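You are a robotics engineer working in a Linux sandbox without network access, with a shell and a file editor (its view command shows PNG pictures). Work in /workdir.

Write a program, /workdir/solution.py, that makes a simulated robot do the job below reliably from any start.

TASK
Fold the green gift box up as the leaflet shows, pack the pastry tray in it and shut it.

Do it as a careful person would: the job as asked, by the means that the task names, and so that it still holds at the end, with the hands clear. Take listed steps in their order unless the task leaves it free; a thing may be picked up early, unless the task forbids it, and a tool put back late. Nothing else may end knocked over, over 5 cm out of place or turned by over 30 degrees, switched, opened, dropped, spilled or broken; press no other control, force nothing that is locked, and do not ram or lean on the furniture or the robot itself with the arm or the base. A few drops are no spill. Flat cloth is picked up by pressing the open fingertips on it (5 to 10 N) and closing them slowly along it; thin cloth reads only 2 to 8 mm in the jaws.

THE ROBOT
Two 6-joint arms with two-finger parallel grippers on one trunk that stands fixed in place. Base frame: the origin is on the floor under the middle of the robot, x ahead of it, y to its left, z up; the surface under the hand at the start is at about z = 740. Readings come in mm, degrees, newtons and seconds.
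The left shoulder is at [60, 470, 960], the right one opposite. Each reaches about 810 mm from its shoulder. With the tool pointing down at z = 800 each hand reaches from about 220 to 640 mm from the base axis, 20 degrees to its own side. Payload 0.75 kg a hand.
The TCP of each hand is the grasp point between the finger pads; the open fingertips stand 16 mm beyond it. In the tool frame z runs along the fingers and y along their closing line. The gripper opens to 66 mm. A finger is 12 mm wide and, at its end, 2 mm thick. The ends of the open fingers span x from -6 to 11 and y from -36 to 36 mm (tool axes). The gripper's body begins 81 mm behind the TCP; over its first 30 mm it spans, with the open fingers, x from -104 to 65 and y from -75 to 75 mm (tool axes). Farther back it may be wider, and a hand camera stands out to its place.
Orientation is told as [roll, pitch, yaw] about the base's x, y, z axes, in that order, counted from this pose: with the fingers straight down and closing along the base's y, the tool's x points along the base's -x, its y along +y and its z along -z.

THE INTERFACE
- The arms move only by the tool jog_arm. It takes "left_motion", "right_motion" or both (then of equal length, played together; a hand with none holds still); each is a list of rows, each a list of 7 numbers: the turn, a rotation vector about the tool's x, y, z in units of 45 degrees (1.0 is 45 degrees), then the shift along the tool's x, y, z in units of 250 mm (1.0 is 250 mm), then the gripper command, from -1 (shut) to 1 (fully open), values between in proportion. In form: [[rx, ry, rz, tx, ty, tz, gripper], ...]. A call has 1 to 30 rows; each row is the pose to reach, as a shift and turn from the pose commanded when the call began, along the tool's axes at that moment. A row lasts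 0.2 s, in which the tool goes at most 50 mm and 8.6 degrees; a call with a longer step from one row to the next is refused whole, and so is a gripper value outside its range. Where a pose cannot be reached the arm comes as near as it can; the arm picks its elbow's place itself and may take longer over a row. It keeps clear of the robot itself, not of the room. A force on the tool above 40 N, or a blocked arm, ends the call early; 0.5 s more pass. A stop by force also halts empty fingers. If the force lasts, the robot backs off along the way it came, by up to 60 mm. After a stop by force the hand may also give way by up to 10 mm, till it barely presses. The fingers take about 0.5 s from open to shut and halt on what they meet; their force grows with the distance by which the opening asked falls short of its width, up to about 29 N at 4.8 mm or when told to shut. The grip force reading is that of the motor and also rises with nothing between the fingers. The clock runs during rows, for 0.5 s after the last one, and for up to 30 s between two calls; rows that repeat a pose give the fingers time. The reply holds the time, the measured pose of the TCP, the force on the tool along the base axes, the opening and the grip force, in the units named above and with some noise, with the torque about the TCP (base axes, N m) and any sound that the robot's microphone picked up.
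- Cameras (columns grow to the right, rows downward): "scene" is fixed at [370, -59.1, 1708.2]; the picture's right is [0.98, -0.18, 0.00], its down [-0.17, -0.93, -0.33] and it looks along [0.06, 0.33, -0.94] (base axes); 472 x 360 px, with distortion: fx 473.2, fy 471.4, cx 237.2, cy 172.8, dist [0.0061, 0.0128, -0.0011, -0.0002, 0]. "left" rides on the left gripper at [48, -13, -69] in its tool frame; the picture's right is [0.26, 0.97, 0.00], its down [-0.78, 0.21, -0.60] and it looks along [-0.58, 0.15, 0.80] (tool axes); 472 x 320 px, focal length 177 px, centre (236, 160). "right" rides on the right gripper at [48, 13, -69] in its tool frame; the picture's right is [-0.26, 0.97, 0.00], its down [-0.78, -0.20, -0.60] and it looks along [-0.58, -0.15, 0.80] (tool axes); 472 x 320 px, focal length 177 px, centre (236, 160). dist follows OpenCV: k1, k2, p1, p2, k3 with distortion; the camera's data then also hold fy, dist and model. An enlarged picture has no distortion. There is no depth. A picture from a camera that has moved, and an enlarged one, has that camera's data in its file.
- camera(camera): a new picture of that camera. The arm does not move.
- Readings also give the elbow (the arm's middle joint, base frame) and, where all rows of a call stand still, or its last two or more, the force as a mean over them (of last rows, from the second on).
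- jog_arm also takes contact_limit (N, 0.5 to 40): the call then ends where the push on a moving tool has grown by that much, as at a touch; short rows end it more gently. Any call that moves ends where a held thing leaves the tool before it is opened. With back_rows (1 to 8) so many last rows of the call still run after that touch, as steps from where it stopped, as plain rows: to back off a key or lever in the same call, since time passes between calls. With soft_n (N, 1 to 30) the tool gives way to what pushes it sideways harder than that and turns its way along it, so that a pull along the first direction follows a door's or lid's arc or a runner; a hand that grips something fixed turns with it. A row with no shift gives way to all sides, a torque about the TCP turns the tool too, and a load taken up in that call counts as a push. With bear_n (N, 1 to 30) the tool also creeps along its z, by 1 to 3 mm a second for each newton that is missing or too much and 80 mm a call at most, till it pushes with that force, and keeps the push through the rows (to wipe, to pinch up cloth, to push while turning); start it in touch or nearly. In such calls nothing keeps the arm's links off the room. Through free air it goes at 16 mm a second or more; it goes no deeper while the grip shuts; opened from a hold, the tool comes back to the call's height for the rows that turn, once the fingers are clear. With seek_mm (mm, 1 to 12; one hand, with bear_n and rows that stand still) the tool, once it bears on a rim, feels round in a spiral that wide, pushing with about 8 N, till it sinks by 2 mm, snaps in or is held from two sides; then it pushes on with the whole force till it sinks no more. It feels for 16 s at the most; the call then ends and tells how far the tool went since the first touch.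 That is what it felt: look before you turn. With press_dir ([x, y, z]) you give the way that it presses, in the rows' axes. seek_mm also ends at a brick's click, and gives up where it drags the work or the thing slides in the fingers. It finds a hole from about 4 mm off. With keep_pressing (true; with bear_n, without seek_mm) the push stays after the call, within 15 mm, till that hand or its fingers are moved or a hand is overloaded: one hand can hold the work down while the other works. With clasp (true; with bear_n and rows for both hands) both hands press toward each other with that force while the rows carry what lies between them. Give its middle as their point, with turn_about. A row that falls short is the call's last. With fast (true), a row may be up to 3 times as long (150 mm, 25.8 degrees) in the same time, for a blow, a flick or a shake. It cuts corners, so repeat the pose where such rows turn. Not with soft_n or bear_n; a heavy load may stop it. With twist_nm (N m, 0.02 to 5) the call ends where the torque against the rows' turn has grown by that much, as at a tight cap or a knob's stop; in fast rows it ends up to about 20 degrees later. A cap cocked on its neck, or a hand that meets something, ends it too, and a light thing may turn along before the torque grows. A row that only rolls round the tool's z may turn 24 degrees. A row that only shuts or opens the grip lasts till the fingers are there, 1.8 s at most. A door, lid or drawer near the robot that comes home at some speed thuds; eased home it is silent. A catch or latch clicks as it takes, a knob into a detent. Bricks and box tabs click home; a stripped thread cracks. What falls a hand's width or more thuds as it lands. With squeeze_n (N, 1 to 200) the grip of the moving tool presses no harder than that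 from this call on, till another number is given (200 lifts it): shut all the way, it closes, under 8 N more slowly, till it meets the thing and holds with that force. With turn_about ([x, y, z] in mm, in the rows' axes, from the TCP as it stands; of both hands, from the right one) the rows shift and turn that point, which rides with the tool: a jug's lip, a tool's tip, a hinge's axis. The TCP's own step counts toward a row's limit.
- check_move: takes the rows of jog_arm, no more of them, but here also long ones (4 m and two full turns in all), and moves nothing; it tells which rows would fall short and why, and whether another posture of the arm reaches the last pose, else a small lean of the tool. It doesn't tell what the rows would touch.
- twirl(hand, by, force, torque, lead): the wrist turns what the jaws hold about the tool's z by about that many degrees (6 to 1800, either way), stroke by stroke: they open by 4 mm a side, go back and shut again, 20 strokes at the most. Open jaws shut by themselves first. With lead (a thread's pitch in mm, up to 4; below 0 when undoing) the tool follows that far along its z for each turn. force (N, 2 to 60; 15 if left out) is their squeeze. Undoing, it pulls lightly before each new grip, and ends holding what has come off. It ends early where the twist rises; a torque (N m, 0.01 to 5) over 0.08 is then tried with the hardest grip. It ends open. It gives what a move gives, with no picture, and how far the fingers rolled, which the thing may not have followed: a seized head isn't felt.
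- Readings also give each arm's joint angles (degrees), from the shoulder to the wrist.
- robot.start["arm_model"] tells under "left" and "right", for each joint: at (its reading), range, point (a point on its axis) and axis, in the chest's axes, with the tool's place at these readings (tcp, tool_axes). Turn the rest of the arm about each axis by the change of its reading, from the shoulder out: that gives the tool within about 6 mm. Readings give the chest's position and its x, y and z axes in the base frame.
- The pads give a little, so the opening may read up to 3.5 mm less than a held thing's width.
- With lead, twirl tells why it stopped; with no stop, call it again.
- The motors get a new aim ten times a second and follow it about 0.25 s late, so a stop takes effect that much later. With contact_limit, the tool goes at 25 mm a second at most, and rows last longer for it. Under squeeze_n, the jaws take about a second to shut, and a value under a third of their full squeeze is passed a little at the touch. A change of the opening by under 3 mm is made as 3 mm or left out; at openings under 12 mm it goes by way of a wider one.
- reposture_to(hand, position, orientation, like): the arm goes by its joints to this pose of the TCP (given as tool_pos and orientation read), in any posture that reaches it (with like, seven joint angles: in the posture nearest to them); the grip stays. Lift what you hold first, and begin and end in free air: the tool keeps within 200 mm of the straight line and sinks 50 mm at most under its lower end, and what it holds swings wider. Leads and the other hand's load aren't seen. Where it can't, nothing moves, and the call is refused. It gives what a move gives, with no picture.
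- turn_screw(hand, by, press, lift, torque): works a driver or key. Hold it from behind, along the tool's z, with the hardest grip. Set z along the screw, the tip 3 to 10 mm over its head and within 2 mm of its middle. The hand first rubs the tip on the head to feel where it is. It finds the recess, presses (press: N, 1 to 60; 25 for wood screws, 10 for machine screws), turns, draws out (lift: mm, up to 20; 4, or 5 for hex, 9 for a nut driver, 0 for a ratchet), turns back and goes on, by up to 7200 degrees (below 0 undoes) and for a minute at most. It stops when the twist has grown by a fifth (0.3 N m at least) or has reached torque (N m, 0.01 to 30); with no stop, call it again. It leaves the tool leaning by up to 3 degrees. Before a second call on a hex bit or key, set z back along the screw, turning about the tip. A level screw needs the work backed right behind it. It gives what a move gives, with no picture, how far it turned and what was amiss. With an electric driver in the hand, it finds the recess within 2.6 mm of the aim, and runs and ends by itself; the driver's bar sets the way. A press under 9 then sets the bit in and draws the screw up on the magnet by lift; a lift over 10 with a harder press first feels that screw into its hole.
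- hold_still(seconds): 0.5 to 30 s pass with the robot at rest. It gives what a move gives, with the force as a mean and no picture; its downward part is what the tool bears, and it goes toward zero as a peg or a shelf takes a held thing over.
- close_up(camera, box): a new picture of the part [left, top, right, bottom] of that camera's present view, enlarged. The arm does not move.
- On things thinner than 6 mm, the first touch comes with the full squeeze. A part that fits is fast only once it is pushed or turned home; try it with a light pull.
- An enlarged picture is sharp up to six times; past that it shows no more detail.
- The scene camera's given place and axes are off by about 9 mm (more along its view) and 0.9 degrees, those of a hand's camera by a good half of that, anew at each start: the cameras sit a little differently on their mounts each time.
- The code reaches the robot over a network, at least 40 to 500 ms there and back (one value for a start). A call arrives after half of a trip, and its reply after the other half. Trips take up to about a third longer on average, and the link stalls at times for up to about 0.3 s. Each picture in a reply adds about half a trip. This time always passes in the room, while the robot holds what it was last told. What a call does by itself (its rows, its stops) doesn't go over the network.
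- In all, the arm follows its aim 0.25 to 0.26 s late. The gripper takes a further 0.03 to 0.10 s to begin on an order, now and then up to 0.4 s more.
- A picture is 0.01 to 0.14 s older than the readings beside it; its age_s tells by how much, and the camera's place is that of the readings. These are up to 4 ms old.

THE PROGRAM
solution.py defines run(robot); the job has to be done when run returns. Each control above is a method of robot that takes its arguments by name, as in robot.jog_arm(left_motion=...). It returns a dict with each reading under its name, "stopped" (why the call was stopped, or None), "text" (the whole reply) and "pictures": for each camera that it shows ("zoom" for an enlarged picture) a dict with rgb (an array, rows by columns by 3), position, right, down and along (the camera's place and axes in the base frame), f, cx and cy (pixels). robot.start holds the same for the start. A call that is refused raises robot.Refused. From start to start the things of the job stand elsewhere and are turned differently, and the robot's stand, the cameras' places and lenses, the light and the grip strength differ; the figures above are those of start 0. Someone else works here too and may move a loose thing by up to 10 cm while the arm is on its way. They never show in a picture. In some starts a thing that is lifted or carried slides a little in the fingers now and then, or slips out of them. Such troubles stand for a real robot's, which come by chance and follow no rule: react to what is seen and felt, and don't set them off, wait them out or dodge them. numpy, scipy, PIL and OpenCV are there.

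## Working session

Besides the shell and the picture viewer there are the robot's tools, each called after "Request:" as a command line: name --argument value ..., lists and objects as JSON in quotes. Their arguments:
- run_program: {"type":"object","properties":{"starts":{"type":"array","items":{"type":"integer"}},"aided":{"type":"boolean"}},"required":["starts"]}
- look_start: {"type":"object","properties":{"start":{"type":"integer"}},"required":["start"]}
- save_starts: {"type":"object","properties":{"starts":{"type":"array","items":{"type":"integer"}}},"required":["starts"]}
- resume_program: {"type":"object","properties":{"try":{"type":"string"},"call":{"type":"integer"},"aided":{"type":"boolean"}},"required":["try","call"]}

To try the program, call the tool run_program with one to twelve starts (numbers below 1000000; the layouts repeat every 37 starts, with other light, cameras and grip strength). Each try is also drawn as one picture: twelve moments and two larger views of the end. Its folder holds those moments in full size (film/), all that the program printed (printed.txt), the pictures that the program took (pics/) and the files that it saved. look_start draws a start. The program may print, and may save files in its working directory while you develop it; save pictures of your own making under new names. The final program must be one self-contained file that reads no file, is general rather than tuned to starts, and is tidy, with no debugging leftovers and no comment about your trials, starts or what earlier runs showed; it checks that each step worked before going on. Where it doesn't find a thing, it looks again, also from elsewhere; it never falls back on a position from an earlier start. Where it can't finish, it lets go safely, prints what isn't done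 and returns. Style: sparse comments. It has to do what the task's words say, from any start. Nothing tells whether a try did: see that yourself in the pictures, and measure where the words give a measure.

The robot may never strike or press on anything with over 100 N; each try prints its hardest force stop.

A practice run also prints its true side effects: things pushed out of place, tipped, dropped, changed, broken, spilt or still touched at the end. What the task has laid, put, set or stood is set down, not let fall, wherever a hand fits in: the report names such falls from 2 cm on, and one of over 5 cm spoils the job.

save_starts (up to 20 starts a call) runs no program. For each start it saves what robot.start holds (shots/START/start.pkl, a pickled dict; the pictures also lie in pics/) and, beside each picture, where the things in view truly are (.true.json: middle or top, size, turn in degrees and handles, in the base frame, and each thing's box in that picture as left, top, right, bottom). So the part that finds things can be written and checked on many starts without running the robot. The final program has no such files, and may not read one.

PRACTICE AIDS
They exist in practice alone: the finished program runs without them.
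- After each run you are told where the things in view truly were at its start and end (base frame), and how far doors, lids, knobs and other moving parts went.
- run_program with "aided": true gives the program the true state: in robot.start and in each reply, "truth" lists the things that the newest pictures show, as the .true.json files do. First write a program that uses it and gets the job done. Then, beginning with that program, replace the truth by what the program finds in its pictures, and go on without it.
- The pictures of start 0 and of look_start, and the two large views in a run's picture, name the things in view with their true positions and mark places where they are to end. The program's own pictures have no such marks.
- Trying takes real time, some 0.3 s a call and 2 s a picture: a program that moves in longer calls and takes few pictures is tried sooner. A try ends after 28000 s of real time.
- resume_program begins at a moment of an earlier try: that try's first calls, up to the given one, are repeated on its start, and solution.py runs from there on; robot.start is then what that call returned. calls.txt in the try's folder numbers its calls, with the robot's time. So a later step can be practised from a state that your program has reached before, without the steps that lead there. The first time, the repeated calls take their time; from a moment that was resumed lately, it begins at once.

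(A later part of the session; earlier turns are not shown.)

```bash
cd /workdir && wc -l src/*.py && cat src/fold3.py
```

```text
   207 src/arm.py
   127 src/arm_old.py
    74 src/dbg.py
     2 src/e.py
    11 src/e2.py
    28 src/e3.py
    35 src/e4.py
   135 src/eyes.py
    39 src/fing.py
   177 src/fold1.py
   151 src/fold2.py
   189 src/fold3.py
    23 src/fold9.py
   340 src/job.py
    79 src/kin.py
   100 src/model.py
   144 src/see.py
     1 src/state.py
    53 src/tray.py
  1915 total
class Packing(Sides):
    """Putting the tray in, folding the lid's flaps and shutting it."""

    def tray_is_in(self):
        """Look down into the box: the tray has to hide its floor and none of its rim."""
        arm = self.right
        self.rig.travel({arm: (self.box.at(0, 50, 135), hand_axes(UP, self.box.axes()[:, 0]), OPEN)}, 200, 2)
        self.look([arm], ['lid', 'tuck'])
        view = self.eyes.hand(arm)
        self.withdraw(arm, height=200)
        card = lambda us, vs, height: view.sample(view.green, view.project([[self.box.at(u, v, height) for u in us] for v in vs])) > 0.1
        floor = card(range(-12, 21, 4), range(-40, 41, 5), 22).mean()
        rim = min(card(range(-40, 41, 4), sign * np.array([81, 84, 87]), 57).any(0).mean() for sign in (1, -1))
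        out('   floor %.2f rim %.2f' % (floor, rim))
        if floor > 0.4 or rim < 0.7:
            return False
        middle, yaw = self.box.place()[:2], self.box.state['yaw']
        self.tray = match_tray(view, middle - 18, middle + 18, [yaw + 90, yaw - 90], 1.0, TABLE + 17)[1]
        return True

    def carry_in(self):
        arm = self.right
        if self.retries:
            self.search_tray()
        self.face_box([self.left])
        self.pick_tray()
        start, (u, v, _) = arm.aim()[0], self.box.axes().T
        over = lambda aside, lift: (self.box.at(2, aside, self.grip_height + CARD + lift),
                                    hand_axes(UP, self.box.axes()[:, 0] * np.sign(u @ arm.aim()[1][:, 1])))
        way = [] if (start - over(0, 0)[0]) @ v > 185 else [(start + 55 * UP,), over(195, 70)]
        self.rig.move({arm: way + [over(195, 18)]}, rest=2)
        self.look([self.left], ['lid'])
        held = arm.pose()[0]
        place = find_tray(self.eyes.hand(arm), held[:2] - 9, held[:2] + 9, held[2] - self.grip_height + 14)
        if arm.width < 47:
            raise Failed('the tray has left the fingers')
        slid = 0 if place is None else (place[:2] - held[:2]) @ v[:2]
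        say(self, 'over box %.1f' % slid, arm)
        self.rig.move({arm: [over(180, 70), over(-slid, 70), (*over(-slid, 62), None, None, 0.4), (*over(-slid, 15), None, None, 0.8)]})
        self.put_tray(over(-slid, 0)[0], 63)
        self.withdraw(self.left)

    def pack_tray(self):
        """Put the tray in the middle of the box, so that the lid's wings find room at its ends."""
        arm = self.right
        self.bring_box(LID_NEAR)
        if not (self.retries and self.tray_is_in()):
            self.carry_in()
        for _ in range(3):
            if not self.tray_is_in():
                raise Failed('the tray does not lie in the box')
            tip, (u, v, _) = point(*self.tray[:2], 15 + CARD), self.box.axes().T
            aside = (tip - self.box.at(0, 0, 0)) @ v
            say(self, 'aside %.1f' % aside, arm)
            if abs(aside) < 6:
                return
            self.rig.travel({arm: (tip + 70 * UP, hand_axes(UP, u), OPEN)}, 200)
            self.grip_tray(tip)
            self.rig.move({arm: [(tip + 4 * UP,), (tip - aside * v + 4 * UP,)]}, speed=30)
            self.put_tray(tip - aside * v, 63)

    def oblique(self, along, across, side, lean):
        """Tool axes for a hand that comes along a panel and leans to this side of the box."""
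        R = hand_axes(along + lean * self.outward(side), across)
        return R if R[:, 0] @ self.outward(side) > 0 else R * [-1, -1, 1]

    def wing_goal(self, side, angle):
        crease = self.crease(side + ' wing', 165)
        R = hand_axes(UP - SIDES[side] * Y + np.interp(angle, [0, 130], [-0.27, 0.15]) * X, Y)
        push = crease.along(angle + 90)
        return crease.at(36, angle, CARD / 2 + overhang(R, push)), R, 0, 1.5 * push * (angle > 0)

    def fold_wing(self, side):
        """One hand pinches the lid, the other sweeps the wing."""
        worker, holder = self.crew(side)
        name, other = side + ' wing', 'left' if side == 'right' else 'right'
        self.loosen([name])
        self.bring_box(LID_NEAR)

        def grip(angle, out=0):
            lid = self.crease('lid', -25 * SIDES[side])
            R = self.oblique(lid.along(angle), lid.along(angle + 90), other, 0.4)
            return lid.at(86, angle) - out * R[:, 2], R

        self.approach({holder: (*grip(self.box.state['lid'], 85), 50)}, 200)
        rest = self.box.state['lid']
        self.rig.move({holder: [grip(rest), (None, None, None, None, 0.4), (None, None, 0), (None, None, None, None, 0.4),
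                                grip((rest - 15) / 2), grip(-15)]}, speed=70)
        self.box.state['lid'] = -15
        tip, R = self.wing_goal(side, -25)[:2]
        self.rig.travel({worker: (tip + 45 * self.outward(side) + 15 * UP, R, 0)}, 130, 1)
        self.look([worker], ['lid'], 4)
        self.rig.move({worker: [self.wing_goal(side, a) for a in (-25, 0, 20, 40, 60, 80, 100, 120, 135)]}, speed=60)
        crease = self.crease(name, 165)
        self.overbend(worker, lambda a: self.wing_goal(side, a), lambda: crease.angle_of(worker.pose()[0], 5), 149)
        tip, R = self.wing_goal(side, 60)[:2]
        self.rig.move({worker: [self.wing_goal(side, a) for a in (130, 110, 90)]
                       + [(tip, R, 0, FREE), (tip + 45 * self.outward(side) + 20 * UP,)]}, speed=80)
        self.rig.move({holder: [grip(-27), (None, None, 50), grip(-27, 85)]}, speed=80)
        self.box.state.update({name: 92, 'lid': -30})
        self.withdraw(worker, holder, height=200)
        self.look([], ['lid', 'tuck'], scans=[[name]])
        self.demand(name, 75)

    def hold_rim(self, goal, height=200):
        self.hold(self.left, (0, -86, 57), self.crease('right outer').hand(38), self.right, goal, height)

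    def fold_tuck(self):
        worker, holder = self.right, self.left
        self.bring_box(LID_NEAR)

        def goal(angle, tuck, out=0):
            lid = self.crease('lid', -20)
            R = self.oblique(lid.along(angle + tuck), lid.along(angle + tuck + 90), 'left', np.interp(tuck, [0, 80], [0.45, 0.9]))
            return lid.at(LID, angle) + 25 * lid.along(angle + tuck) - out * R[:, 2], R

        lid, tuck = self.box.state['lid'], self.box.state['tuck']
        self.hold_rim((*goal(lid, tuck, 55), 40))
        self.rig.move({worker: [goal(lid, tuck), (None, None, None, None, 0.4), (None, None, 0), (None, None, None, None, 0.4)]
                       + [goal(*pose) for pose in np.linspace((lid, tuck), (-32, 115), 7)]}, speed=60, rest=20)
        say(self, 'tuck bent', worker, holder)
        self.rig.move({worker: [goal(-30, 90), goal(-28, 70), (None, None, 40), goal(-28, 70, 60)]}, speed=80, rest=1)
        self.box.state.update({'lid': -30, 'tuck': 65})
        self.look([worker, holder], ['lid', 'tuck'], 10)
        self.demand('tuck', 50)
        self.unhold(holder)

    def open_lid(self):
        """Push a half-shut lid back by the edge of its tuck."""
        worker, holder = self.right, self.left
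        rest, tuck = self.box.state['lid'], self.box.state['tuck']

        def goal(angle, ahead=0):
            lid = self.crease('lid', 10)
            R = self.oblique(lid.along(4), lid.along(94), 'left', np.interp(angle, [-40, 40], [0.5, 0.9]))
            return lid.at(LID, angle) + TUCK * lid.along(angle + tuck) + ahead * lid.up + 30 * R[:, 2], R, 0

        self.hold_rim(goal(rest, 16), 150)
        self.rig.move({worker: [goal(angle) for angle in np.linspace(rest, -55, 9)]}, speed=60, rest=20)
        say(self, 'opened', worker)
        self.rig.move({worker: [goal(-30), goal(-5, 10), (goal(-5, 25)[0] + 50 * UP,)]}, speed=60)
        self.unhold(holder)
        self.withdraw(worker, holder, height=240)
        self.box.state['lid'] = 0
        self.inspect()

    def shut_lid(self):
        """Bring the lid over with one finger while the other keeps the tuck bent till it is inside the front wall."""
        worker, holder = self.right, self.left
        if self.box.state['lid'] > 30 and self.box.state['tuck'] < 85:
            self.open_lid()
        if self.box.state['lid'] < 30:
            self.bring_box(LID_NEAR)
            if self.box.state['tuck'] < 50:
                self.fold_tuck()

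        def goal(angle, depth, lean=0, width=OPEN, tuck=None):
            lid, push = self.crease('lid'), 0
            rear = lid.at(LID - depth, angle, CARD / 2)
            if tuck:
                front = lid.at(LID, angle) + depth * lid.along(angle + tuck) - CARD / 2 * lid.along(angle + tuck + 90)
                lean, width, push = angle - 90 + tuck / 2, np.linalg.norm(front - rear), np.interp(tuck, [65, 110], [0, 3.5])
            R = self.oblique(lid.along(lean), lid.along(lean + 90), 'left', np.interp(lean, [-25, 25], [0.45, 0.85]))
            return rear + width / 2 * lid.along(lean + 90) + 2.6 * lid.along(lean), R, width, -push * lid.along(lean)

        rest = min(self.box.state['lid'], 25)
        tip, R = goal(rest - 6, 20, -15)[:2]
        self.hold_rim((tip - 85 * R[:, 2], R, OPEN))
        opening = [goal(a, 20, np.interp(a, [-30, 10], [-15, -25])) for a in np.linspace(rest - 6, 28, 5)]
        self.rig.move({worker: opening + [goal(32, 30, tuck=65), goal(36, 32, tuck=90)]}, speed=50)
        for bend in 120, 128, 136:
            self.rig.move({worker: [goal(41, 33, tuck=bend), goal(50, 33, tuck=bend)]}, speed=50)
            say(self, 'half shut', worker)
            self.rig.move({worker: [goal(59, 32, tuck=bend), goal(68, 29, tuck=bend - 5)]}, speed=40)
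            say(self, 'tuck in', worker)
            if worker.pose()[0][2] < worker.aim()[0][2] + 6:
                break
        else:
            self.rig.move({worker: [goal(41, 33, tuck=bend), goal(32, 30, tuck=65), opening[-1]]}, speed=50)
            raise Failed('the tuck does not go inside the front wall')
        self.rig.move({worker: [goal(70, 27, 0, 45), goal(80, 22, 0, 50), goal(90, 18, 0, 50), (None, None, None, -8 * UP)]}, speed=40, rest=20)
        say(self, 'pressed', worker, holder)
        self.rig.move({worker: [(None, None, None, FREE), (worker.aim()[0] + 60 * UP,)]}, speed=40)
        self.unhold(holder)
        self.withdraw(worker, holder)
        self.box.state.update({'lid': 88, 'tuck': 90})
        self.inspect()
        self.demand('lid', 81)
        self.demand('tuck', 78)
```

```bash
cd /workdir && cat src/job.py
```

```text
FREE = np.zeros(3)
X, Y = np.eye(3)[:2]
NEAREST = 272
RESTS = [(330, 430, 230), (130, 690, 230), (290, 470, 380), (366, 727, 380)]
TRAY_STAND = np.array([480.0, -330.0, 90.0])


def point(x, y, height):
    return np.array([x, y, TABLE + height])


def overhang(R, way=UP):
    """How far the corners of the shut fingertips stand out from their middle along a direction."""
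    return 5.1 * abs(R[:, 0] @ way) + 2 * abs(R[:, 1] @ way)


def hidden_share(arm, tip, eye):
    """How much of the work the arm hides from an eye when its hand hangs at this place."""
    joints = np.vstack([arm.chain.links(arm.posture(tip, DOWN))[2][1:5], tip])
    body = np.linspace(joints[:-1], joints[1:], 12).reshape(-1, 3) - eye
    rays = np.array([unit(point(x, y, 0) - eye) for x in range(220, 581, 40) for y in range(-280, 281, 40)])
    return ((body ** 2).sum(1) - np.maximum(rays @ body.T, 0) ** 2 < 55 ** 2).any(1).mean()


class Table:
    """Finding the box, keeping track of it and moving it about."""

    def __init__(self, robot):
        self.robot, self.rig = robot, Rig(robot)
        self.left, self.right = self.rig.left, self.rig.right
        self.eyes = Eyes(self.rig)
        self.box, self.tray, self.loose, self.clicked, self.retries = Box(350, 100, 0), None, [], [], 0

    def rest_pose(self, arm):
        """Where the arm hides least of the work from the scene camera."""
        tips = [point(x, y * arm.side, height) for x, y, height in RESTS]
        costs = [hidden_share(arm, tip, self.eyes.nominal.p) + 0.03 * rank for rank, tip in enumerate(tips)]
        return tips[np.argmin(costs)], DOWN

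    def withdraw(self, *arms, height=130):
        self.rig.travel({arm: (*self.rest_pose(arm), OPEN) for arm in arms}, height)
        for arm in arms:
            if arm.adrift:
                self.rig.place(arm, *self.rest_pose(arm))

    def let_go(self):
        """Open the hands, draw them back along the fingers and take them to their rests."""
        self.rig.carrying = False
        for arm in self.right, self.left:
            with suppress(Failed, self.robot.Refused):
                tip, R = arm.pose()
                self.rig.move({arm: [(tip, R, OPEN if arm.width > 1.5 else None, FREE)]}, rest=2, squeeze_n=200)
                if tip[2] < TABLE + 200:
                    self.rig.move({arm: [(tip + 80 * unit(UP - 3 * R[:, 2]),)]}, speed=70)
        for arm in self.right, self.left:
            try:
                self.withdraw(arm, height=200)
            except (Failed, self.robot.Refused):
                self.rig.place(arm, *self.rest_pose(arm))

    def face_box(self, arms, x=360, y=430, height=340, roll=90):
        """Point these hands, open, at the box from this place of the wrists."""
        goals = {}
        for arm, share, lift in product(arms, (1, 0.75, 0.5, 0), (0, 50)):
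            wrist = point(x, y * arm.side, height + lift)
            back = unit(wrist - self.box.at(30, 0, 0) - 90 * arm.side * Y)
            tip, R = wrist - 216 * back, hand_axes(back, turn(UP, -share * roll * arm.side) @ Y)
            if arm not in goals and all(arm.posture(np.r_[tip[:2], z], R) is not None for z in (tip[2], max(tip[2], TABLE + 100))):
                goals[arm] = tip, R, OPEN
        if goals:
            self.rig.travel(goals, rest=2)

    def locate(self):
        """Find the box anew with the scene camera, else from above with a hand's."""
        turns = np.arange(-180, 180, 5) if self.box.state['lid'] < 30 else np.arange(-60, 60, 5)
        find = lambda view: find_box(view, self.box, self.box.state['yaw'] + turns)
        place, views = find(self.eyes.scene()), []
        for arm in self.left, self.right:
            if place is None:
                self.rig.travel({arm: (point(290, 120 * arm.side, 260), DOWN, OPEN)}, 200, 2)
                views = [self.eyes.hand(arm)]
                self.withdraw(arm)
                place = find(views[0])
        if place is None:
            raise Failed('the box is not in sight')
        self.box.put([*place[:2], (place[2] + 90) % 360 - 90])
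        self.box.fit([*views, self.eyes.scene(self.box.corners())], drift=20)
        say(self, 'located')

    def look(self, arms, names=(), spread=8, scans=(), views=()):
        """Refit the box's place and these angles to new pictures."""
        views = [*views, *map(self.eyes.hand, arms), self.eyes.scene(self.box.corners())]
        keep_views(self, views, names, spread, scans)
        if scans:
            self.box.fit(views)
        for _ in range(2 if scans else 1):
            for group in scans:
                self.box.scan(views, group)
            count = self.box.fit(views, names, spread)
        if agreement(views, self.box.frames()) < 0.75:
            if ['back', 'lid'] in self.loose:
                self.box.scan(views, ['lid'])
            count = self.box.fit(views, sum(self.loose, []), 4)
        say(self, 'look %d %.2f' % (count, agreement(views, self.box.frames())))
        if count < 50 or agreement(views, self.box.frames()) < 0.55:
            raise Failed('the box is not as it was expected')

    def inspect(self):
        """Find the box and the angles of the creases that have been worked on, from above and from both sides."""
        self.locate()
        if self.loose:
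            self.face_box([self.left, self.right])
            views = [self.eyes.hand(self.left), self.eyes.hand(self.right)]
            self.withdraw(self.left, self.right)
            self.look([], sum(self.loose, []), 5, self.loose, views)

    def loosen(self, *groups):
        self.loose += [names for names in groups if names not in self.loose]

    def approach(self, goals, height):
        """Bring the hands over their goals, see that the box is still there, and go down."""
        self.rig.travel({arm: (np.r_[tip[:2], max(tip[2], TABLE + height)], R, grip) for arm, (tip, R, grip) in goals.items()}, height, 1)
        before = self.box.at(0, 0, 0)
        self.look(goals)
        self.rig.move({arm: [(goal[0] + self.box.at(0, 0, 0) - before,)] for arm, goal in goals.items()})

    def survey(self, stations):
        """Calibrate on the flat blank, looking at it from these stations."""
        self.withdraw(self.left, self.right)
        self.eyes.survey(self.box, [])
        for station in stations:
            self.face_box([self.left, self.right], *station)
            self.eyes.survey(self.box, [self.left, self.right])
            say(self, 'survey')
            out('     n', len(self.eyes.sightings), len(self.eyes.fingers), 'misfit', np.abs(self.eyes.misfit).max())

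    def look_round(self):
        x, y, height = RESTS[0]
        for arm in self.left, self.right:
            self.rig.place(arm, point(x, y * arm.side, height), DOWN)
        self.withdraw(self.left, self.right)
        self.locate()
        self.survey([(400, 250, 340, 0), (270, 290, 270, 75)])
        xs = self.box.corners()[:, 0]
        self.middle = np.clip((xs.min() + xs.max()) / 2 - 30, 345, 372)
        self.far = max(xs.max() - 4, self.middle + 208)

    def near(self, goal, gap, angle):
        off = self.box.place() - goal
        return np.hypot(*off[:2]) < gap and abs(off[2]) < angle

    def pressing(self, arm, spots, path):
        """Goals that press and drag the first of these spots which the arm can reach all along the blank's path."""
        for spot, lean in product(spots, (10, 17, 24, 31, 38)):
            tips = np.array([point(x, y, CARD) + turn(UP, yaw) @ [*spot, 0] for x, y, yaw in path])
            R = hand_axes(leaning((80 + lean) * arm.side, lean), Y)
            places = [*(tip + height * UP for tip in tips[[0, -1]] for height in (60, 30)), *tips]
            if tips[:, 0].min() > NEAREST and all(arm.posture(place, R) is not None for place in places):
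                return [(tip + overhang(R) * UP, R, 0, 4 * way / (np.linalg.norm(way) + 2) - 9 * UP)
                        for tip, way in zip(tips, np.gradient(tips, axis=0))]
        return None

    def slide(self, goal, spots):
        """Press a fingertip of each given hand on the blank and slide it, clear of the far limit."""
        start = self.box.place()
        corners = (self.box.corners() - self.box.at(0, 0, 0)) @ self.box.axes()
        depth = lambda yaw: (corners @ turn(UP, yaw)[0]).max()
        path = np.linspace(start, goal, 6 + int(abs(goal[2] - start[2]) / 5))
        path[1:, 0] = [min(x, self.far - depth(yaw)) for x, _, yaw in path[1:]]
        paths = {arm: self.pressing(arm, choices, path) for arm, choices in spots.items()}
        if None in paths.values():
            return False
        self.approach({arm: (path[0][0] + 15 * UP, path[0][1], 0) for arm, path in paths.items()}, 60)
        self.rig.move({arm: [path[0][:2], path[0]] for arm, path in paths.items()}, speed=40)
        self.rig.move({arm: [(*path[1], 1.2), *path[2:]] for arm, path in paths.items()}, speed=70, rest=1)
        say(self, 'slid', *paths)
        self.rig.move({arm: [(None, None, None, FREE), (path[-1][0] + 50 * UP,)] for arm, path in paths.items()})
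        self.withdraw(*paths)
        return True

    def slide_blank(self, goal):
        x, y, yaw = self.box.place()
        pair = {self.left: [(150, 100), (170, 40), (78, 108), (0, 120), (100, 0)],
                self.right: [(0, -170), (0, -120), (-78, -108), (-75, 0), (78, -108)]}
        strokes = np.clip(goal[2] + 3 - yaw, [-125, -70, -35], [125, 70, 35])
        if abs(y) > 70 or not any(self.slide([*goal[:2], yaw + stroke], pair) for stroke in strokes):
            self.slide([*goal[:2], yaw], {self.left if y > -40 else self.right: [(u, 0) for u in (30, 80, 140, -70)]})

    def slide_box(self, goal):
        """Take the box by its front wall and slide it as far toward the goal as a hand reaches."""
        places, options = np.linspace(self.box.place(), goal, 10), []
        wall = 53 + 36 * np.cos(np.radians(self.box.state['front']))
        for lean, (arm, across), sign in product((0, 0.35, 0.7), ((self.right, 45), (self.left, -45)), (1, -1)):
            path = []
            for x, y, yaw in places:
                u, v, _ = turn(UP, yaw).T
                tip, R = point(x, y, 36) - wall * u + across * v, hand_axes(UP + lean * np.sign(across) * v, sign * u)
                postures = [arm.posture(tip + height * UP, R) for height in (0, 65)]
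                if any(q is None or abs(q[5]) > 2.6 for q in postures):
                    break
                path.append((tip, R))
            options.append((arm, path))
        arm, path = max(options, key=lambda option: len(option[1]))
        if len(path) < 3:
            raise Failed('the box is out of reach')
        self.approach({arm: (path[0][0] + 35 * UP, path[0][1], 48)}, 100)
        self.rig.move({arm: [path[0], (None, None, 0)]}, speed=80, rest=2)
        self.rig.move({arm: path[1:]}, speed=80, spin=30, rest=1)
        say(self, 'turned', arm)
        self.rig.move({arm: [(None, None, 32), (None, None, None, None, 0.3), (path[-1][0] + 60 * UP,)]})
        self.box.put(places[len(path) - 1])
        self.withdraw(arm)

    def bring_box(self, goal):
        for attempt in range(10):
            slack = 1.4 if attempt > 3 or self.box.state['tuck'] > 40 else 0.6 if self.retries and not attempt else 1
            if self.near(goal, 20 * slack, 7 * slack):
                return
            self.withdraw(self.left, self.right, height=200)
            (self.slide_box if self.box.state['front'] > 60 else self.slide_blank)(goal)
            self.locate()
        raise Failed('the box could not be brought between the hands')

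    def lay_out(self):
        """Slide the blank between the arms, its front to the right one, and calibrate there."""
        self.locate()
        self.bring_box([self.middle, 0, 90])
        self.survey([(330, 200, 300, 90), (420, 230, 270, 10), (290, 260, 230, 120)])


class Carrying(Table):
    """Finding the tray and carrying it with the right hand."""

    grip_height = 15

    def let_go(self):
        """Set a held tray down first: where it is if that is low, else on its stand."""
        arm = self.right
        if self.rig.carrying and arm.width > 45:
            with suppress(Failed, self.robot.Refused):
                here = tip = point(*arm.pose()[0][:2], self.grip_height)
                if arm.pose()[0][2] > here[2] + 30:
                    tip = point(*TRAY_STAND[:2], self.grip_height)
                    self.rig.move({arm: [(here + 70 * UP,), (tip + 70 * UP,), (tip + 18 * UP,)]})
                self.put_tray(tip, 63)
        super().let_go()

    def tray_grip(self, place):
        """The most upright tool axes with which the hand can take the tray there, clear of the robot's body."""
        arm, tip = self.right, point(*place[:2], 9)
        toward = np.degrees(np.arctan2(*(arm.shoulder - tip)[1::-1]))
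        for lean in range(0, 41, 4):
            options = []
            for sign in 1, -1:
                R = hand_axes(leaning(toward, lean) + np.interp(tip[0], [210, 295], [0.45, 0]) * X, sign * turn(UP, place[2]) @ Y)
                postures = [arm.posture(tip + 20 * R[:, 0] * (h > 0) + h * UP, R) for h in (0, 110)]
                if all(q is not None for q in postures):
                    options.append((abs(postures[0][5]) + 9 * (tip[0] + 104 * -R[0, 0] < 200), R))
            if options:
                return min(options, key=lambda option: option[0])[1]
        raise Failed('the tray is out of reach')

    def search_tray(self):
        bounds = [180, -520], [700, 250]
        self.tray = find_tray(self.eyes.scene(), *bounds)
        for x, y in (400, -330), (480, -200), (330, -200):
            if self.tray is None:
                self.rig.travel({self.right: (point(x, y, 200), DOWN, OPEN)}, 200, 2)
                self.tray = find_tray(self.eyes.hand(self.right), *bounds)
        if self.tray is None:
            raise Failed('the tray is not in sight')

    def see_tray(self):
        """Bring the open hand over the tray and find it with that hand's camera."""
        arm = self.right
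        for _ in range(5):
            R = self.tray_grip(self.tray)
            self.rig.travel({arm: (point(*self.tray[:2], 119) + 20 * R[:, 0], R, OPEN)}, rest=2)
            place = find_tray(self.eyes.hand(arm), self.tray[:2] - 110, self.tray[:2] + 110)
            if place is None:
                self.withdraw(arm)
                self.search_tray()
                continue
            before, self.tray = self.tray, place
            if same_tray(before, place, 20):
                return
        raise Failed('the tray could not be seen closely')

    def pick_tray(self):
        """Take the tray lightly by its long sides and lift it a little."""
        arm = self.right
        self.see_tray()
        R = self.tray_grip(self.tray)
        tip = point(*self.tray[:2], max(15, 8 + 27 * abs(R[2, 1])))
        self.rig.move({arm: [(tip - 55 * R[:, 2], R), (tip - 26 * R[:, 2],)]}, rest=1)
        place = find_tray(self.eyes.hand(arm), tip[:2] - 20, tip[:2] + 20)
        if place is None or not same_tray(self.tray, place, 7):
            raise Failed('the tray is no longer under the hand')
        self.grip_tray(tip)
        self.rig.move({arm: [(tip + 18 * UP,)]}, speed=50)

    def grip_tray(self, tip):
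        arm = self.right
        self.rig.move({arm: [(tip,)]}, speed=60, rest=1)
        say(self, 'at tray', arm)
        if arm.pose()[0][2] > tip[2] + 7:
            raise Failed('the fingers did not get round the tray')
        arm.grip = 0
        self.rig.move({arm: [(tip,)]}, rest=5, squeeze_n=6)
        say(self, 'gripped', arm)
        if not 47 < arm.width < 60:
            raise Failed('the tray is not between the fingers')
        self.grip_height, self.rig.carrying = arm.pose()[0][2] - TABLE, True

    def put_tray(self, tip, opening):
        arm = self.right
        self.rig.move({arm: [(tip - 2 * UP,)]}, speed=40, rest=2)
        say(self, 'set down', arm)
        self.rig.carrying = False
        self.rig.move({arm: [(None, None, opening)]}, rest=2, squeeze_n=200)
        self.rig.move({arm: [(tip + 70 * UP,)]}, speed=80)

    def clear_tray(self):
        """Stand the tray beside the room that the folding needs."""
        arm = self.right
        self.withdraw(self.left, arm)
        self.search_tray()
        if self.tray[0] > 450 and self.tray[1] < -310:
            return
        self.pick_tray()
        tip = point(*TRAY_STAND[:2], self.grip_height)
        spin = (TRAY_STAND[2] - self.tray[2] + 90) % 180 - 90
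        tracks = []
        for angle in spin, spin - np.copysign(180, spin):
            goals = [(arm.aim()[0] * (1 - k) + k * (tip + 18 * UP), turn(UP, k * angle) @ arm.aim()[1]) for k in (0.5, 1)]
            tracks.append(arm.track(goals, 120, 35))
        self.rig.play({arm: max(tracks, key=arm.leeway)})
        self.put_tray(tip, OPEN)
        self.tray = TRAY_STAND.copy()
        self.withdraw(arm)
```

```bash
cd /workdir && cat src/arm.py src/tray.py src/fold9.py src/dbg.py
```

```text
TABLE = 740.0
UP = np.array([0.0, 0.0, 1.0])
TIP = np.array([3.3, 0.0, 16.4])
OPEN = 66.0
PLAY = np.radians([0.22, 0.58, 0.52, 0.2, 0.15, 0.35])
STIFFNESS = np.array([70, 260, 230, 78, 37, 10.0])
REACH = 592
BODY = np.array([[x, y * k, z] for k in (1, -1) for x, y, z in [(35, 75, -97), (-35, 75, -97), (62, 20, -85), (-107, 25, -116)]])


class Failed(Exception):
    pass


def hand_axes(back, across):
    """Tool axes from the direction toward the wrist and the rough direction of the tool's y."""
    z = -unit(back)
    y = unit(across - np.dot(across, z) * z)
    return np.array([np.cross(y, z), y, z]).T


def leaning(azimuth, degrees):
    a, b = np.radians([azimuth, degrees])
    return np.array([np.cos(a) * np.sin(b), np.sin(a) * np.sin(b), np.cos(b)])


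class Arm:
    """One arm in calibrated coordinates, with feed-forward for its sag and joint friction."""

    def __init__(self, name, start):
        self.name, self.side = name, SIDES[name]
        self.chain = Chain(start['arm_model'][name], np.array(start['chest position']))
        self.shoulder = self.chain.points[1]
        self.errors = np.zeros(15)
        self.grip = min(start[name + '_gripper_width'], OPEN)
        self.read(start)
        self.resync()

    def read(self, reply):
        self.told = np.array(reply[self.name + '_tool_pos'], float), from_rpy(reply[self.name + '_orientation'])
        self.q = self.chain.solve(*self.told, np.radians(reply[self.name + '_joint angles'])[JOINTS])
        self.width = reply[self.name + '_gripper_width']
        self.force = np.array(reply[self.name + '_wrist_force'], float)

    def resync(self):
        self.want, self.way, self.push = self.q.copy(), np.zeros(6), np.zeros(3)
        self.cmd = self.chain.pose(self.q + 0.8 * self.sag(self.q))
        self.adrift = True

    def pose(self, q=None, errors=None):
        """True fingertip centre and tool axes at the joint readings q."""
        errors = self.errors if errors is None else errors
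        p, R = self.chain.pose((self.q if q is None else q) + np.radians(errors[:6]))
        return p + R @ TIP + errors[6:9], R

    def mount(self, errors=None):
        errors = self.errors if errors is None else errors
        return MOUNT[self.name][0] + errors[9:12], rot(np.radians(errors[12:])) @ MOUNT[self.name][1]

    def eye(self, q=None, errors=None):
        (tip, R), (p, axes) = self.pose(q, errors), self.mount(errors)
        return tip + R @ (p - TIP), R @ axes

    def aim(self):
        return self.pose(self.want)

    def solve(self, tip, R, near):
        bias = np.radians(self.errors[:6])
        return self.chain.solve(tip - R @ TIP - self.errors[6:9], R, near + bias) - bias

    def posture(self, tip, R, slack=0):
        """Joint angles for a pose with the elbow up and the wrist bent down, or None."""
        arm = tip - 216 * R[:, 2] - self.shoulder
        if not 215 < np.linalg.norm(arm) < REACH + 4 * slack:
            return None
        q = np.array([self.chain.axes[0, 2] * np.arctan2(arm[1], arm[0]), 0, 1.7, 0, 0, 0])
        for _ in range(12):
            _, _, points, axes = self.chain.links(q)
            J = np.cross(axes[1:3], points[4] - points[1:3]).T
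            q[1:3] += np.clip(np.linalg.lstsq(J, self.shoulder + arm - points[4], rcond=None)[0], -0.4, 0.4)
        _, tool, _, axes = self.chain.links(q)
        frame = np.array([np.cross(axes[4], axes[3]), axes[4], axes[3]]).T
        q[3:] = Rotation.from_matrix(frame.T @ R @ tool.T @ frame).as_euler('ZYZ') * [1, 1, np.sign(axes[5] @ axes[3])]
        q = self.solve(tip, R, q)
        fits = (q > self.chain.range[:, 0] + 0.08).all() and (q < self.chain.range[:, 1] - 0.08).all()
        return q if fits and q[4] > 0.25 - 0.1 * slack and np.linalg.norm(self.pose(q)[0] - tip) < 0.5 else None

    def sag(self, q):
        tcp, tool, points, axes = self.chain.links(q)
        lever = lambda j, x: np.cross(axes[j], x - points[j])[2] / 1000
        hand = tcp - 100 * tool[:, 2]
        return np.radians([0, 1.0 * lever(1, hand) + 3.2 * lever(1, points[2]), 2.4 * lever(2, hand),
                           2.0 * lever(3, hand), 2.0 * lever(4, hand), 0])

    def command(self, q):
        self.way = np.clip(self.way + (q - self.want) / np.radians(0.15), -1, 1)
        self.want = q
        tcp, tool, points, axes = self.chain.links(q)
        strain = np.cross(axes, tcp + tool @ TIP - points) @ self.push / 1000 / STIFFNESS
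        return self.chain.pose(q + self.sag(q) + self.way * PLAY + strain)

    def rows(self, track, shares):
        """Rows for jog_arm at these shares of a track."""
        (p0, R0), rows = self.cmd, []
        for share in shares:
            row = np.array([np.interp(share * track[-1, 0], track[:, 0], column) for column in track.T])
            self.grip, self.push = row[7], row[8:]
            (p, R), (p1, R1) = self.cmd, self.command(row[1:7])
            shift, spun = p1 - p, rotvec(R.T @ R1)
            k = 1 / max(1, np.linalg.norm(shift) / 49.5, np.degrees(np.linalg.norm(spun)) / 8.5)
            self.cmd = p, R = p + k * shift, R @ rot(k * spun)
            rows.append(np.r_[rotvec(R0.T @ R) / (np.pi / 4), R0.T @ (p - p0) / 250,
                              np.clip(2 * self.grip / OPEN - 1, -1, 1)].tolist())
        return rows

    def track(self, goals, speed, spin, row=None):
        """Rows of time, joint angles, opening and push, straight through goals of (tip, axes, opening, push, time)."""
        rows = [np.r_[0, self.want, self.grip, self.push] if row is None else row]
        tip, R = self.pose(rows[0][1:7])
        for goal in goals:
            old = tip, R, rows[-1][7], rows[-1][8:], 1e-3
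            tip1, R1, grip, push, least = (a if b is None else b for a, b in zip(old, (*goal, None, None, None, None)))
            shift, spun, extras = np.subtract(tip1, tip), rotvec(R.T @ R1), rows[-1][7:]
            change = np.r_[grip, push] - extras
            time = max(np.linalg.norm(shift) / speed, np.degrees(np.linalg.norm(spun)) / spin,
                       abs(change[0]) / 100, np.linalg.norm(change[1:]) / 15, least)
            count = int(np.ceil(time / 0.1))
            for k in np.arange(1, count + 1) / count:
                q = self.solve(tip + k * shift, R @ rot(k * spun), rows[-1][1:7])
                rows.append(np.r_[rows[-1][0] + time / count, q, extras + k * change])
            tip, R = np.array(tip1, float), R1
        return np.array(rows)

    def leeway(self, track):
        """How far a track keeps from the ends of the wrist's joints and from a straight wrist."""
        q = track[:, 4:7]
        return min((q - self.chain.range[3:, 0]).min(), (self.chain.range[3:, 1] - q).min(), 3 * (q[:, 1].min() - 0.15))

    def swing(self, tip, R, grip, height):
        """Like track: up to a clear height, over by the joints, and down to the pose."""
        start, above = self.aim()[0], np.r_[tip[:2], max(tip[2], height)]
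        goal = self.posture(above, R, 1)
        if goal is None:
            raise Failed(f'the {self.name} hand cannot reach {np.round(tip)}')
        rows = list(self.track([(np.r_[start[:2], max(start[2], height)], None, None, np.zeros(3))], 150, 40))
        first, last = rows[-1][1:], np.r_[goal, self.grip if grip is None else grip, 0, 0, 0]
        floor = min(max(start[2], height), above[2])
        for k in np.linspace(0, 1, 25)[1:]:
            row = first + k * (last - first)
            (p, A), (p0, A0) = self.pose(row[:6]), self.pose(rows[-1][1:7])
            if p[2] < floor:
                p = np.r_[p[:2], floor]
                row[:6] = self.solve(p, A, row[:6])
            time = max(np.linalg.norm(p - p0) / 210, np.degrees(np.linalg.norm(rotvec(A0.T @ A))) / 39,
                       np.degrees(np.abs(row[:6] - rows[-1][1:7]).max()) / 70, 1e-3)
            rows.append(np.r_[rows[-1][0] + time, row])
        return np.vstack([rows, self.track([(tip,)], 130, 40, rows[-1])[1:]])


class Rig:
    """Both arms and the calls that move them."""

    def __init__(self, robot):
        self.robot = robot
        self.arms = {name: Arm(name, robot.start) for name in SIDES}
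        self.left, self.right = self.arms.values()
        self.reply, self.carrying, self.clicks = robot.start, False, 0

    def take(self, reply):
        self.reply = reply
        self.clicks += len(re.findall(r'heard:.*click', reply['text']))
        for arm in self.arms.values():
            arm.read(reply)
        TRACE(self)
        return reply

    def place(self, arm, tip, R):
        q = arm.posture(tip, R)
        p, axes = arm.chain.pose(q + arm.sag(q))
        like = np.degrees(np.insert(q, 2, 0)).tolist()
        self.take(self.robot.reposture_to(hand=arm.name, position=p.tolist(), orientation=to_rpy(axes).tolist(), like=like))
        arm.cmd, arm.want, arm.way, arm.push = (p, axes), q, np.zeros(6), np.zeros(3)
        arm.adrift = False

    def move(self, paths, speed=120, spin=38, rest=0, **options):
        self.play({arm: arm.track(goals, speed, spin) for arm, goals in paths.items()}, rest, **options)

    def travel(self, goals, height=100, rest=0):
        self.play({arm: arm.swing(*(*goal, None)[:3], TABLE + height) for arm, goal in goals.items()}, rest)

    def play(self, tracks, rest=0, **options):
        """Send the tracks, stretched to end together. Card that only comes off a finger does not end them."""
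        count = max(1, int(np.ceil(max(track[-1, 0] for track in tracks.values()) / 0.2)))
        shares = np.minimum(np.arange(1, count + rest + 1) / count, 1)
        while len(shares):
            done = int(np.ceil(len(shares) / np.ceil(len(shares) / 30)))
            motions = {arm.name + '_motion': arm.rows(track, shares[:done]) for arm, track in tracks.items()}
            reply = self.take(self.robot.jog_arm(**motions, **options))
            trouble = reply['stopped'] or ('a pose was out of reach' if 'out of reach' in reply['text'] else None)
            if trouble:
                for arm in self.arms.values() if reply['stopped'] else tracks:
                    arm.resync()
                row = re.search(r'row (\d+).*held thing left', trouble)
                if not row or self.carrying:
                    raise Failed(trouble)
                done = max(1, int(row[1]) - 1)
            shares = shares[done:]
PITCH = 23.2


def tray_pattern(yaw, cell):
    """The tray from above: five pale crescents on a dark ground, with some table round it."""
    steps = np.arange(-round(76 / cell), round(76 / cell) + 1) * cell
    a, b, _ = (np.dstack([*np.meshgrid(steps, steps, indexing='ij'), 0 * np.outer(steps, steps)]) @ turn(UP, yaw)).transpose(2, 0, 1)
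    soft = lambda depth: np.clip(0.5 + depth / max(cell, 2.5), 0, 1)
    dark = soft(64 - np.abs(a)) * soft(26.5 - np.abs(b))
    for middle in PITCH * np.arange(-2, 3):
        dark -= soft(7.5 - 0.007 * b ** 2 - np.abs(a - middle - 8.5 + 0.017 * b ** 2)) * soft(23.5 - np.abs(b))
    mask = ((np.abs(a) < 72) & (np.abs(b) < 35)).astype(np.float32)
    return (mask * (cv2.GaussianBlur(dark, (0, 0), 10 / cell) - dark)).astype(np.float32), mask


def match_tray(view, low, high, yaws, cell, height):
    x, y = np.meshgrid(*(np.arange(a - 78, b + 78, cell) for a, b in zip(low, high)), indexing='ij')
    pixels = view.project(np.dstack([x, y, np.full_like(x, height)]))
    blur = 0.35 * cell * view.f[0] / np.linalg.norm(view.p - [x.mean(), y.mean(), height])
    shade = np.log(view.sample(cv2.GaussianBlur(view.light, (0, 0), blur), pixels) + 15).astype(np.float32)
    known = view.holds(pixels, 0) & (view.sample(view.green, pixels) < 0.1)
    known &= shade > np.log(0.22 * np.percentile(view.light, 85) + 15)
    known = cv2.erode(known.astype(np.float32), np.ones((3, 3)))
    smooth = lambda image: cv2.GaussianBlur(image, (0, 0), 10 / cell)
    shade = (shade - smooth(shade * known) / (smooth(known) + 1e-4)) * known
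    best = 0, None
    for yaw in yaws:
        pattern, mask = tray_pattern(yaw, cell)
        total = lambda image, shape: cv2.matchTemplate(image, shape, cv2.TM_CCORR)
        n, s, p = total(known, mask) + 1e-3, total(shade, mask), total(known, pattern)
        score = (total(shade, pattern) - s * p / n) / np.sqrt(
            (np.abs(total(shade ** 2, mask) - s * s / n) + 0.002 * n) * (np.abs(total(known, pattern ** 2) - p * p / n) + 1))
        score *= np.sqrt(np.clip(n / mask.sum(), 0, 1))
        i, j = np.unravel_index(score.argmax(), score.shape)
        if score[i, j] > best[0]:
            best = score[i, j], np.array([x[i + len(mask) // 2, 0], y[0, j + len(mask) // 2], yaw])
    return best


def find_tray(view, low, high, height=TABLE + 14):
    """Middle and heading of the tray within these x and y bounds, or None."""
    score, place = match_tray(view, low, high, range(0, 360, 10), 3.0, height)
    if score < 0.3:
        return None
    score, place = match_tray(view, place[:2] - 5, place[:2] + 5, place[2] + np.arange(-8, 8.1, 1), 1.0, height)
    out('   tray', place, score)
    return place if score > 0.45 else None


def same_tray(place, other, gap):
    """Whether two finds agree; with an end in shadow they may differ by one pastry along the tray."""
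    along, across = (other - place)[:2] @ turn(UP, place[2])[:2, :2]
    return abs(along) < PITCH + 6 and abs(across) < gap and abs(np.sin(np.radians(other[2] - place[2]))) < 0.2
def persist(job, step, tries=7):
    """Run a step till its checks pass; after a failure let go and look at everything anew."""
    for job.retries in range(tries):
        try:
            if job.retries:
                job.let_go()
                job.inspect()
            step()
            return True
        except (Failed, job.robot.Refused) as trouble:
            print('Trying again:', trouble)
            out('  ** FAILED', str(trouble)[:150])
    return False


def steps_of(job):
    steps = [('find the box', job.look_round), ('clear the tray away', job.clear_tray), ('lay the blank out', job.lay_out),
             ('raise the front wall', job.raise_front), ('raise the back wall', job.raise_back)]
    steps += [(f'fold the {side} ears', partial(job.fold_ears, side)) for side in ('right', 'left')]
    steps += [(f'lock the {side} wall', partial(job.lock_side, side)) for side in SIDES]
    steps += [('check the side walls', job.check_sides), ('pack the tray', job.pack_tray)]
    steps += [(f'fold the {side} wing', partial(job.fold_wing, side)) for side in SIDES]
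    return steps + [('fold the tuck', job.fold_tuck), ('shut the lid', job.shut_lid)]
import pickle, time, copy, traceback, base64, zlib
np.set_printoptions(precision=1, suppress=True, linewidth=220)
LOG = []
JOB = []
SHORT = {'left wall top': 'Lt', 'right wall top': 'Rt', 'right inner wall': 'Ri', 'right outer wall': 'Ro', 'left inner wall': 'Li', 'left outer wall': 'Lo',
         'right front ear': 'RFe', 'right back ear': 'RBe', 'left front ear': 'LFe', 'left back ear': 'LBe', 'front wall': 'F', 'back wall': 'B', 'lid': 'lid',
         'tuck flap': 'tuck', 'left lid wing': 'Lw', 'right lid wing': 'Rw'}
def truth(reply):
    return {t['name'].replace('green gift box ', ''): t for t in reply.get('truth') or []}
def tstr(reply):
    T = truth(reply)
    s = ''
    if 'green gift box' in T:
        b = T['green gift box']; s = 'box %d,%d,%d y%d t%d' % (*b['centre'], b['yaw'] + 90, b['tilt'])
    if 'pastry tray' in T:
        b = T['pastry tray']; s += ' tray %d,%d,%d y%d t%d' % (*b['centre'], b['yaw'], b['tilt'])
    return s + ' ' + ' '.join('%s=%.0f' % (v, T[k]['now']) for k, v in SHORT.items() if k in T and abs(T[k]['now']) > 0.5)
PLAIN = (np.ndarray, list, tuple, dict, float, int, str, type(None), np.floating)
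def snapshot(job):
    keep = lambda o, skip=(): copy.deepcopy({k: v for k, v in vars(o).items() if isinstance(v, PLAIN) and k not in skip})
    return dict(arms={a.name: keep(a) for a in (job.left, job.right)}, job=keep(job), box=job.box and dict(job.box.state),
                eyes=keep(job.eyes, ('sightings', 'fingers', 'misfit', 'views')))
def TRACE(rig):
    r = rig.reply
    LOG.append(dict(r={k: v for k, v in r.items() if k != 'pictures'}, state=snapshot(JOB[0])))
    extra = [l for l in r['text'].split('\n') if 'joints allow' not in l and not l.startswith(('left_', 'right_', 'time', 'chest', 'stop', 'camera', 'picture'))]
    if extra or r['stopped']: out('   !!', (r['stopped'] or '')[:90], [e.replace('approached as far as the arm can', '')[:150] for e in extra])
OUT = open('log.txt', 'w')
def out(*a):
    print(*a, file=OUT); OUT.flush()
def bstr(box):
    s = box.state
    short = lambda k: SHORT.get(k.replace('top', 'inner') + ' wall') or SHORT.get(k) or SHORT.get(k + ' flap') or SHORT.get(k.replace('wing', 'lid wing')) or k
    return 'est %.1f,%.1f y%.1f ' % (s['x'], s['y'], s['yaw']) + ' '.join('%s=%.0f' % (short(k), v) for k, v in s.items() if k not in ('x', 'y', 'z', 'yaw') and abs(v) > 0.5)
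def say(job, label, *arms):
    rig = job.rig
    if LOG: LOG[-1]['state'] = snapshot(job)
    loc = lambda p: (p - job.box.at(0, 0, 0)) @ job.box.axes()
    out('%5.1f %s' % (rig.reply['time'], label), *['%s%s e%s F%s w%.0f' % (a.name[0], loc(a.pose()[0]), loc(a.pose()[0]) - loc(a.aim()[0]), (a.force @ job.box.axes()).round().astype(int), a.width) for a in arms],
        '|', tstr(rig.reply) if arms else tstr(rig.reply) + ' | ' + bstr(job.box))
def begin(robot):
    st = pickle.loads(zlib.decompress(base64.b64decode(STATE))) if 'STATE' in globals() else None
    if st:
        for k, v in {**st['start'], **st['r']}.items(): robot.start.setdefault(k, v)
        robot.start['arm_model'] = st['start']['arm_model']
        robot.start['pictures'] = {k: dict(st['scene'], rgb=np.zeros((360, 472, 3), np.uint8)) for k in ('scene', 'left', 'right')}
    job = Packing(robot); JOB.append(job)
    if st:
        s = st['state']
        for a in (job.left, job.right): vars(a).update(s['arms'][a.name])
        vars(job).update(s['job']); vars(job.eyes).update(s['eyes'])
        job.box = Box(0, 0, 0); job.box.state.update({k: v for k, v in s['box'].items() if k in job.box.state})
    return job
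VIEWS = []
def keep_views(job, views, names, spread, scans):
    VIEWS.append(dict(t=job.rig.reply['time'], names=names, spread=spread, scans=scans, loose=list(job.loose), state=dict(job.box.state), truth=truth(job.rig.reply),
                      views=[dict(rgb=v.rgb.astype(np.uint8), position=v.p, right=v.R[:, 0], down=v.R[:, 1], along=v.R[:, 2], f=v.f[0], fy=v.f[1], cx=v.c[0], cy=v.c[1]) for v in views]))
def chain(job, first=0, last=99):
    for k, (name, step) in enumerate(steps_of(job)):
        if first <= k <= last:
            out('## %d %s  t=%.0f' % (k, name, job.rig.reply['time']))
            if not persist(job, step):
                out('GAVE UP'); job.let_go(); return
    out('DONE')
def run(robot):
    job = begin(robot)
    try:
        script(job)
    except Exception:
        out(traceback.format_exc()[-900:])
    finally:
        pickle.dump(VIEWS, open('views.pkl', 'wb'))
        scene = {k: v for k, v in robot.start['pictures']['scene'].items() if k != 'rgb'}
        pickle.dump(dict(start={k: v for k, v in robot.start.items() if k not in ('pictures', 'truth')}, scene=scene, log=LOG), open('log.pkl', 'wb'))
```

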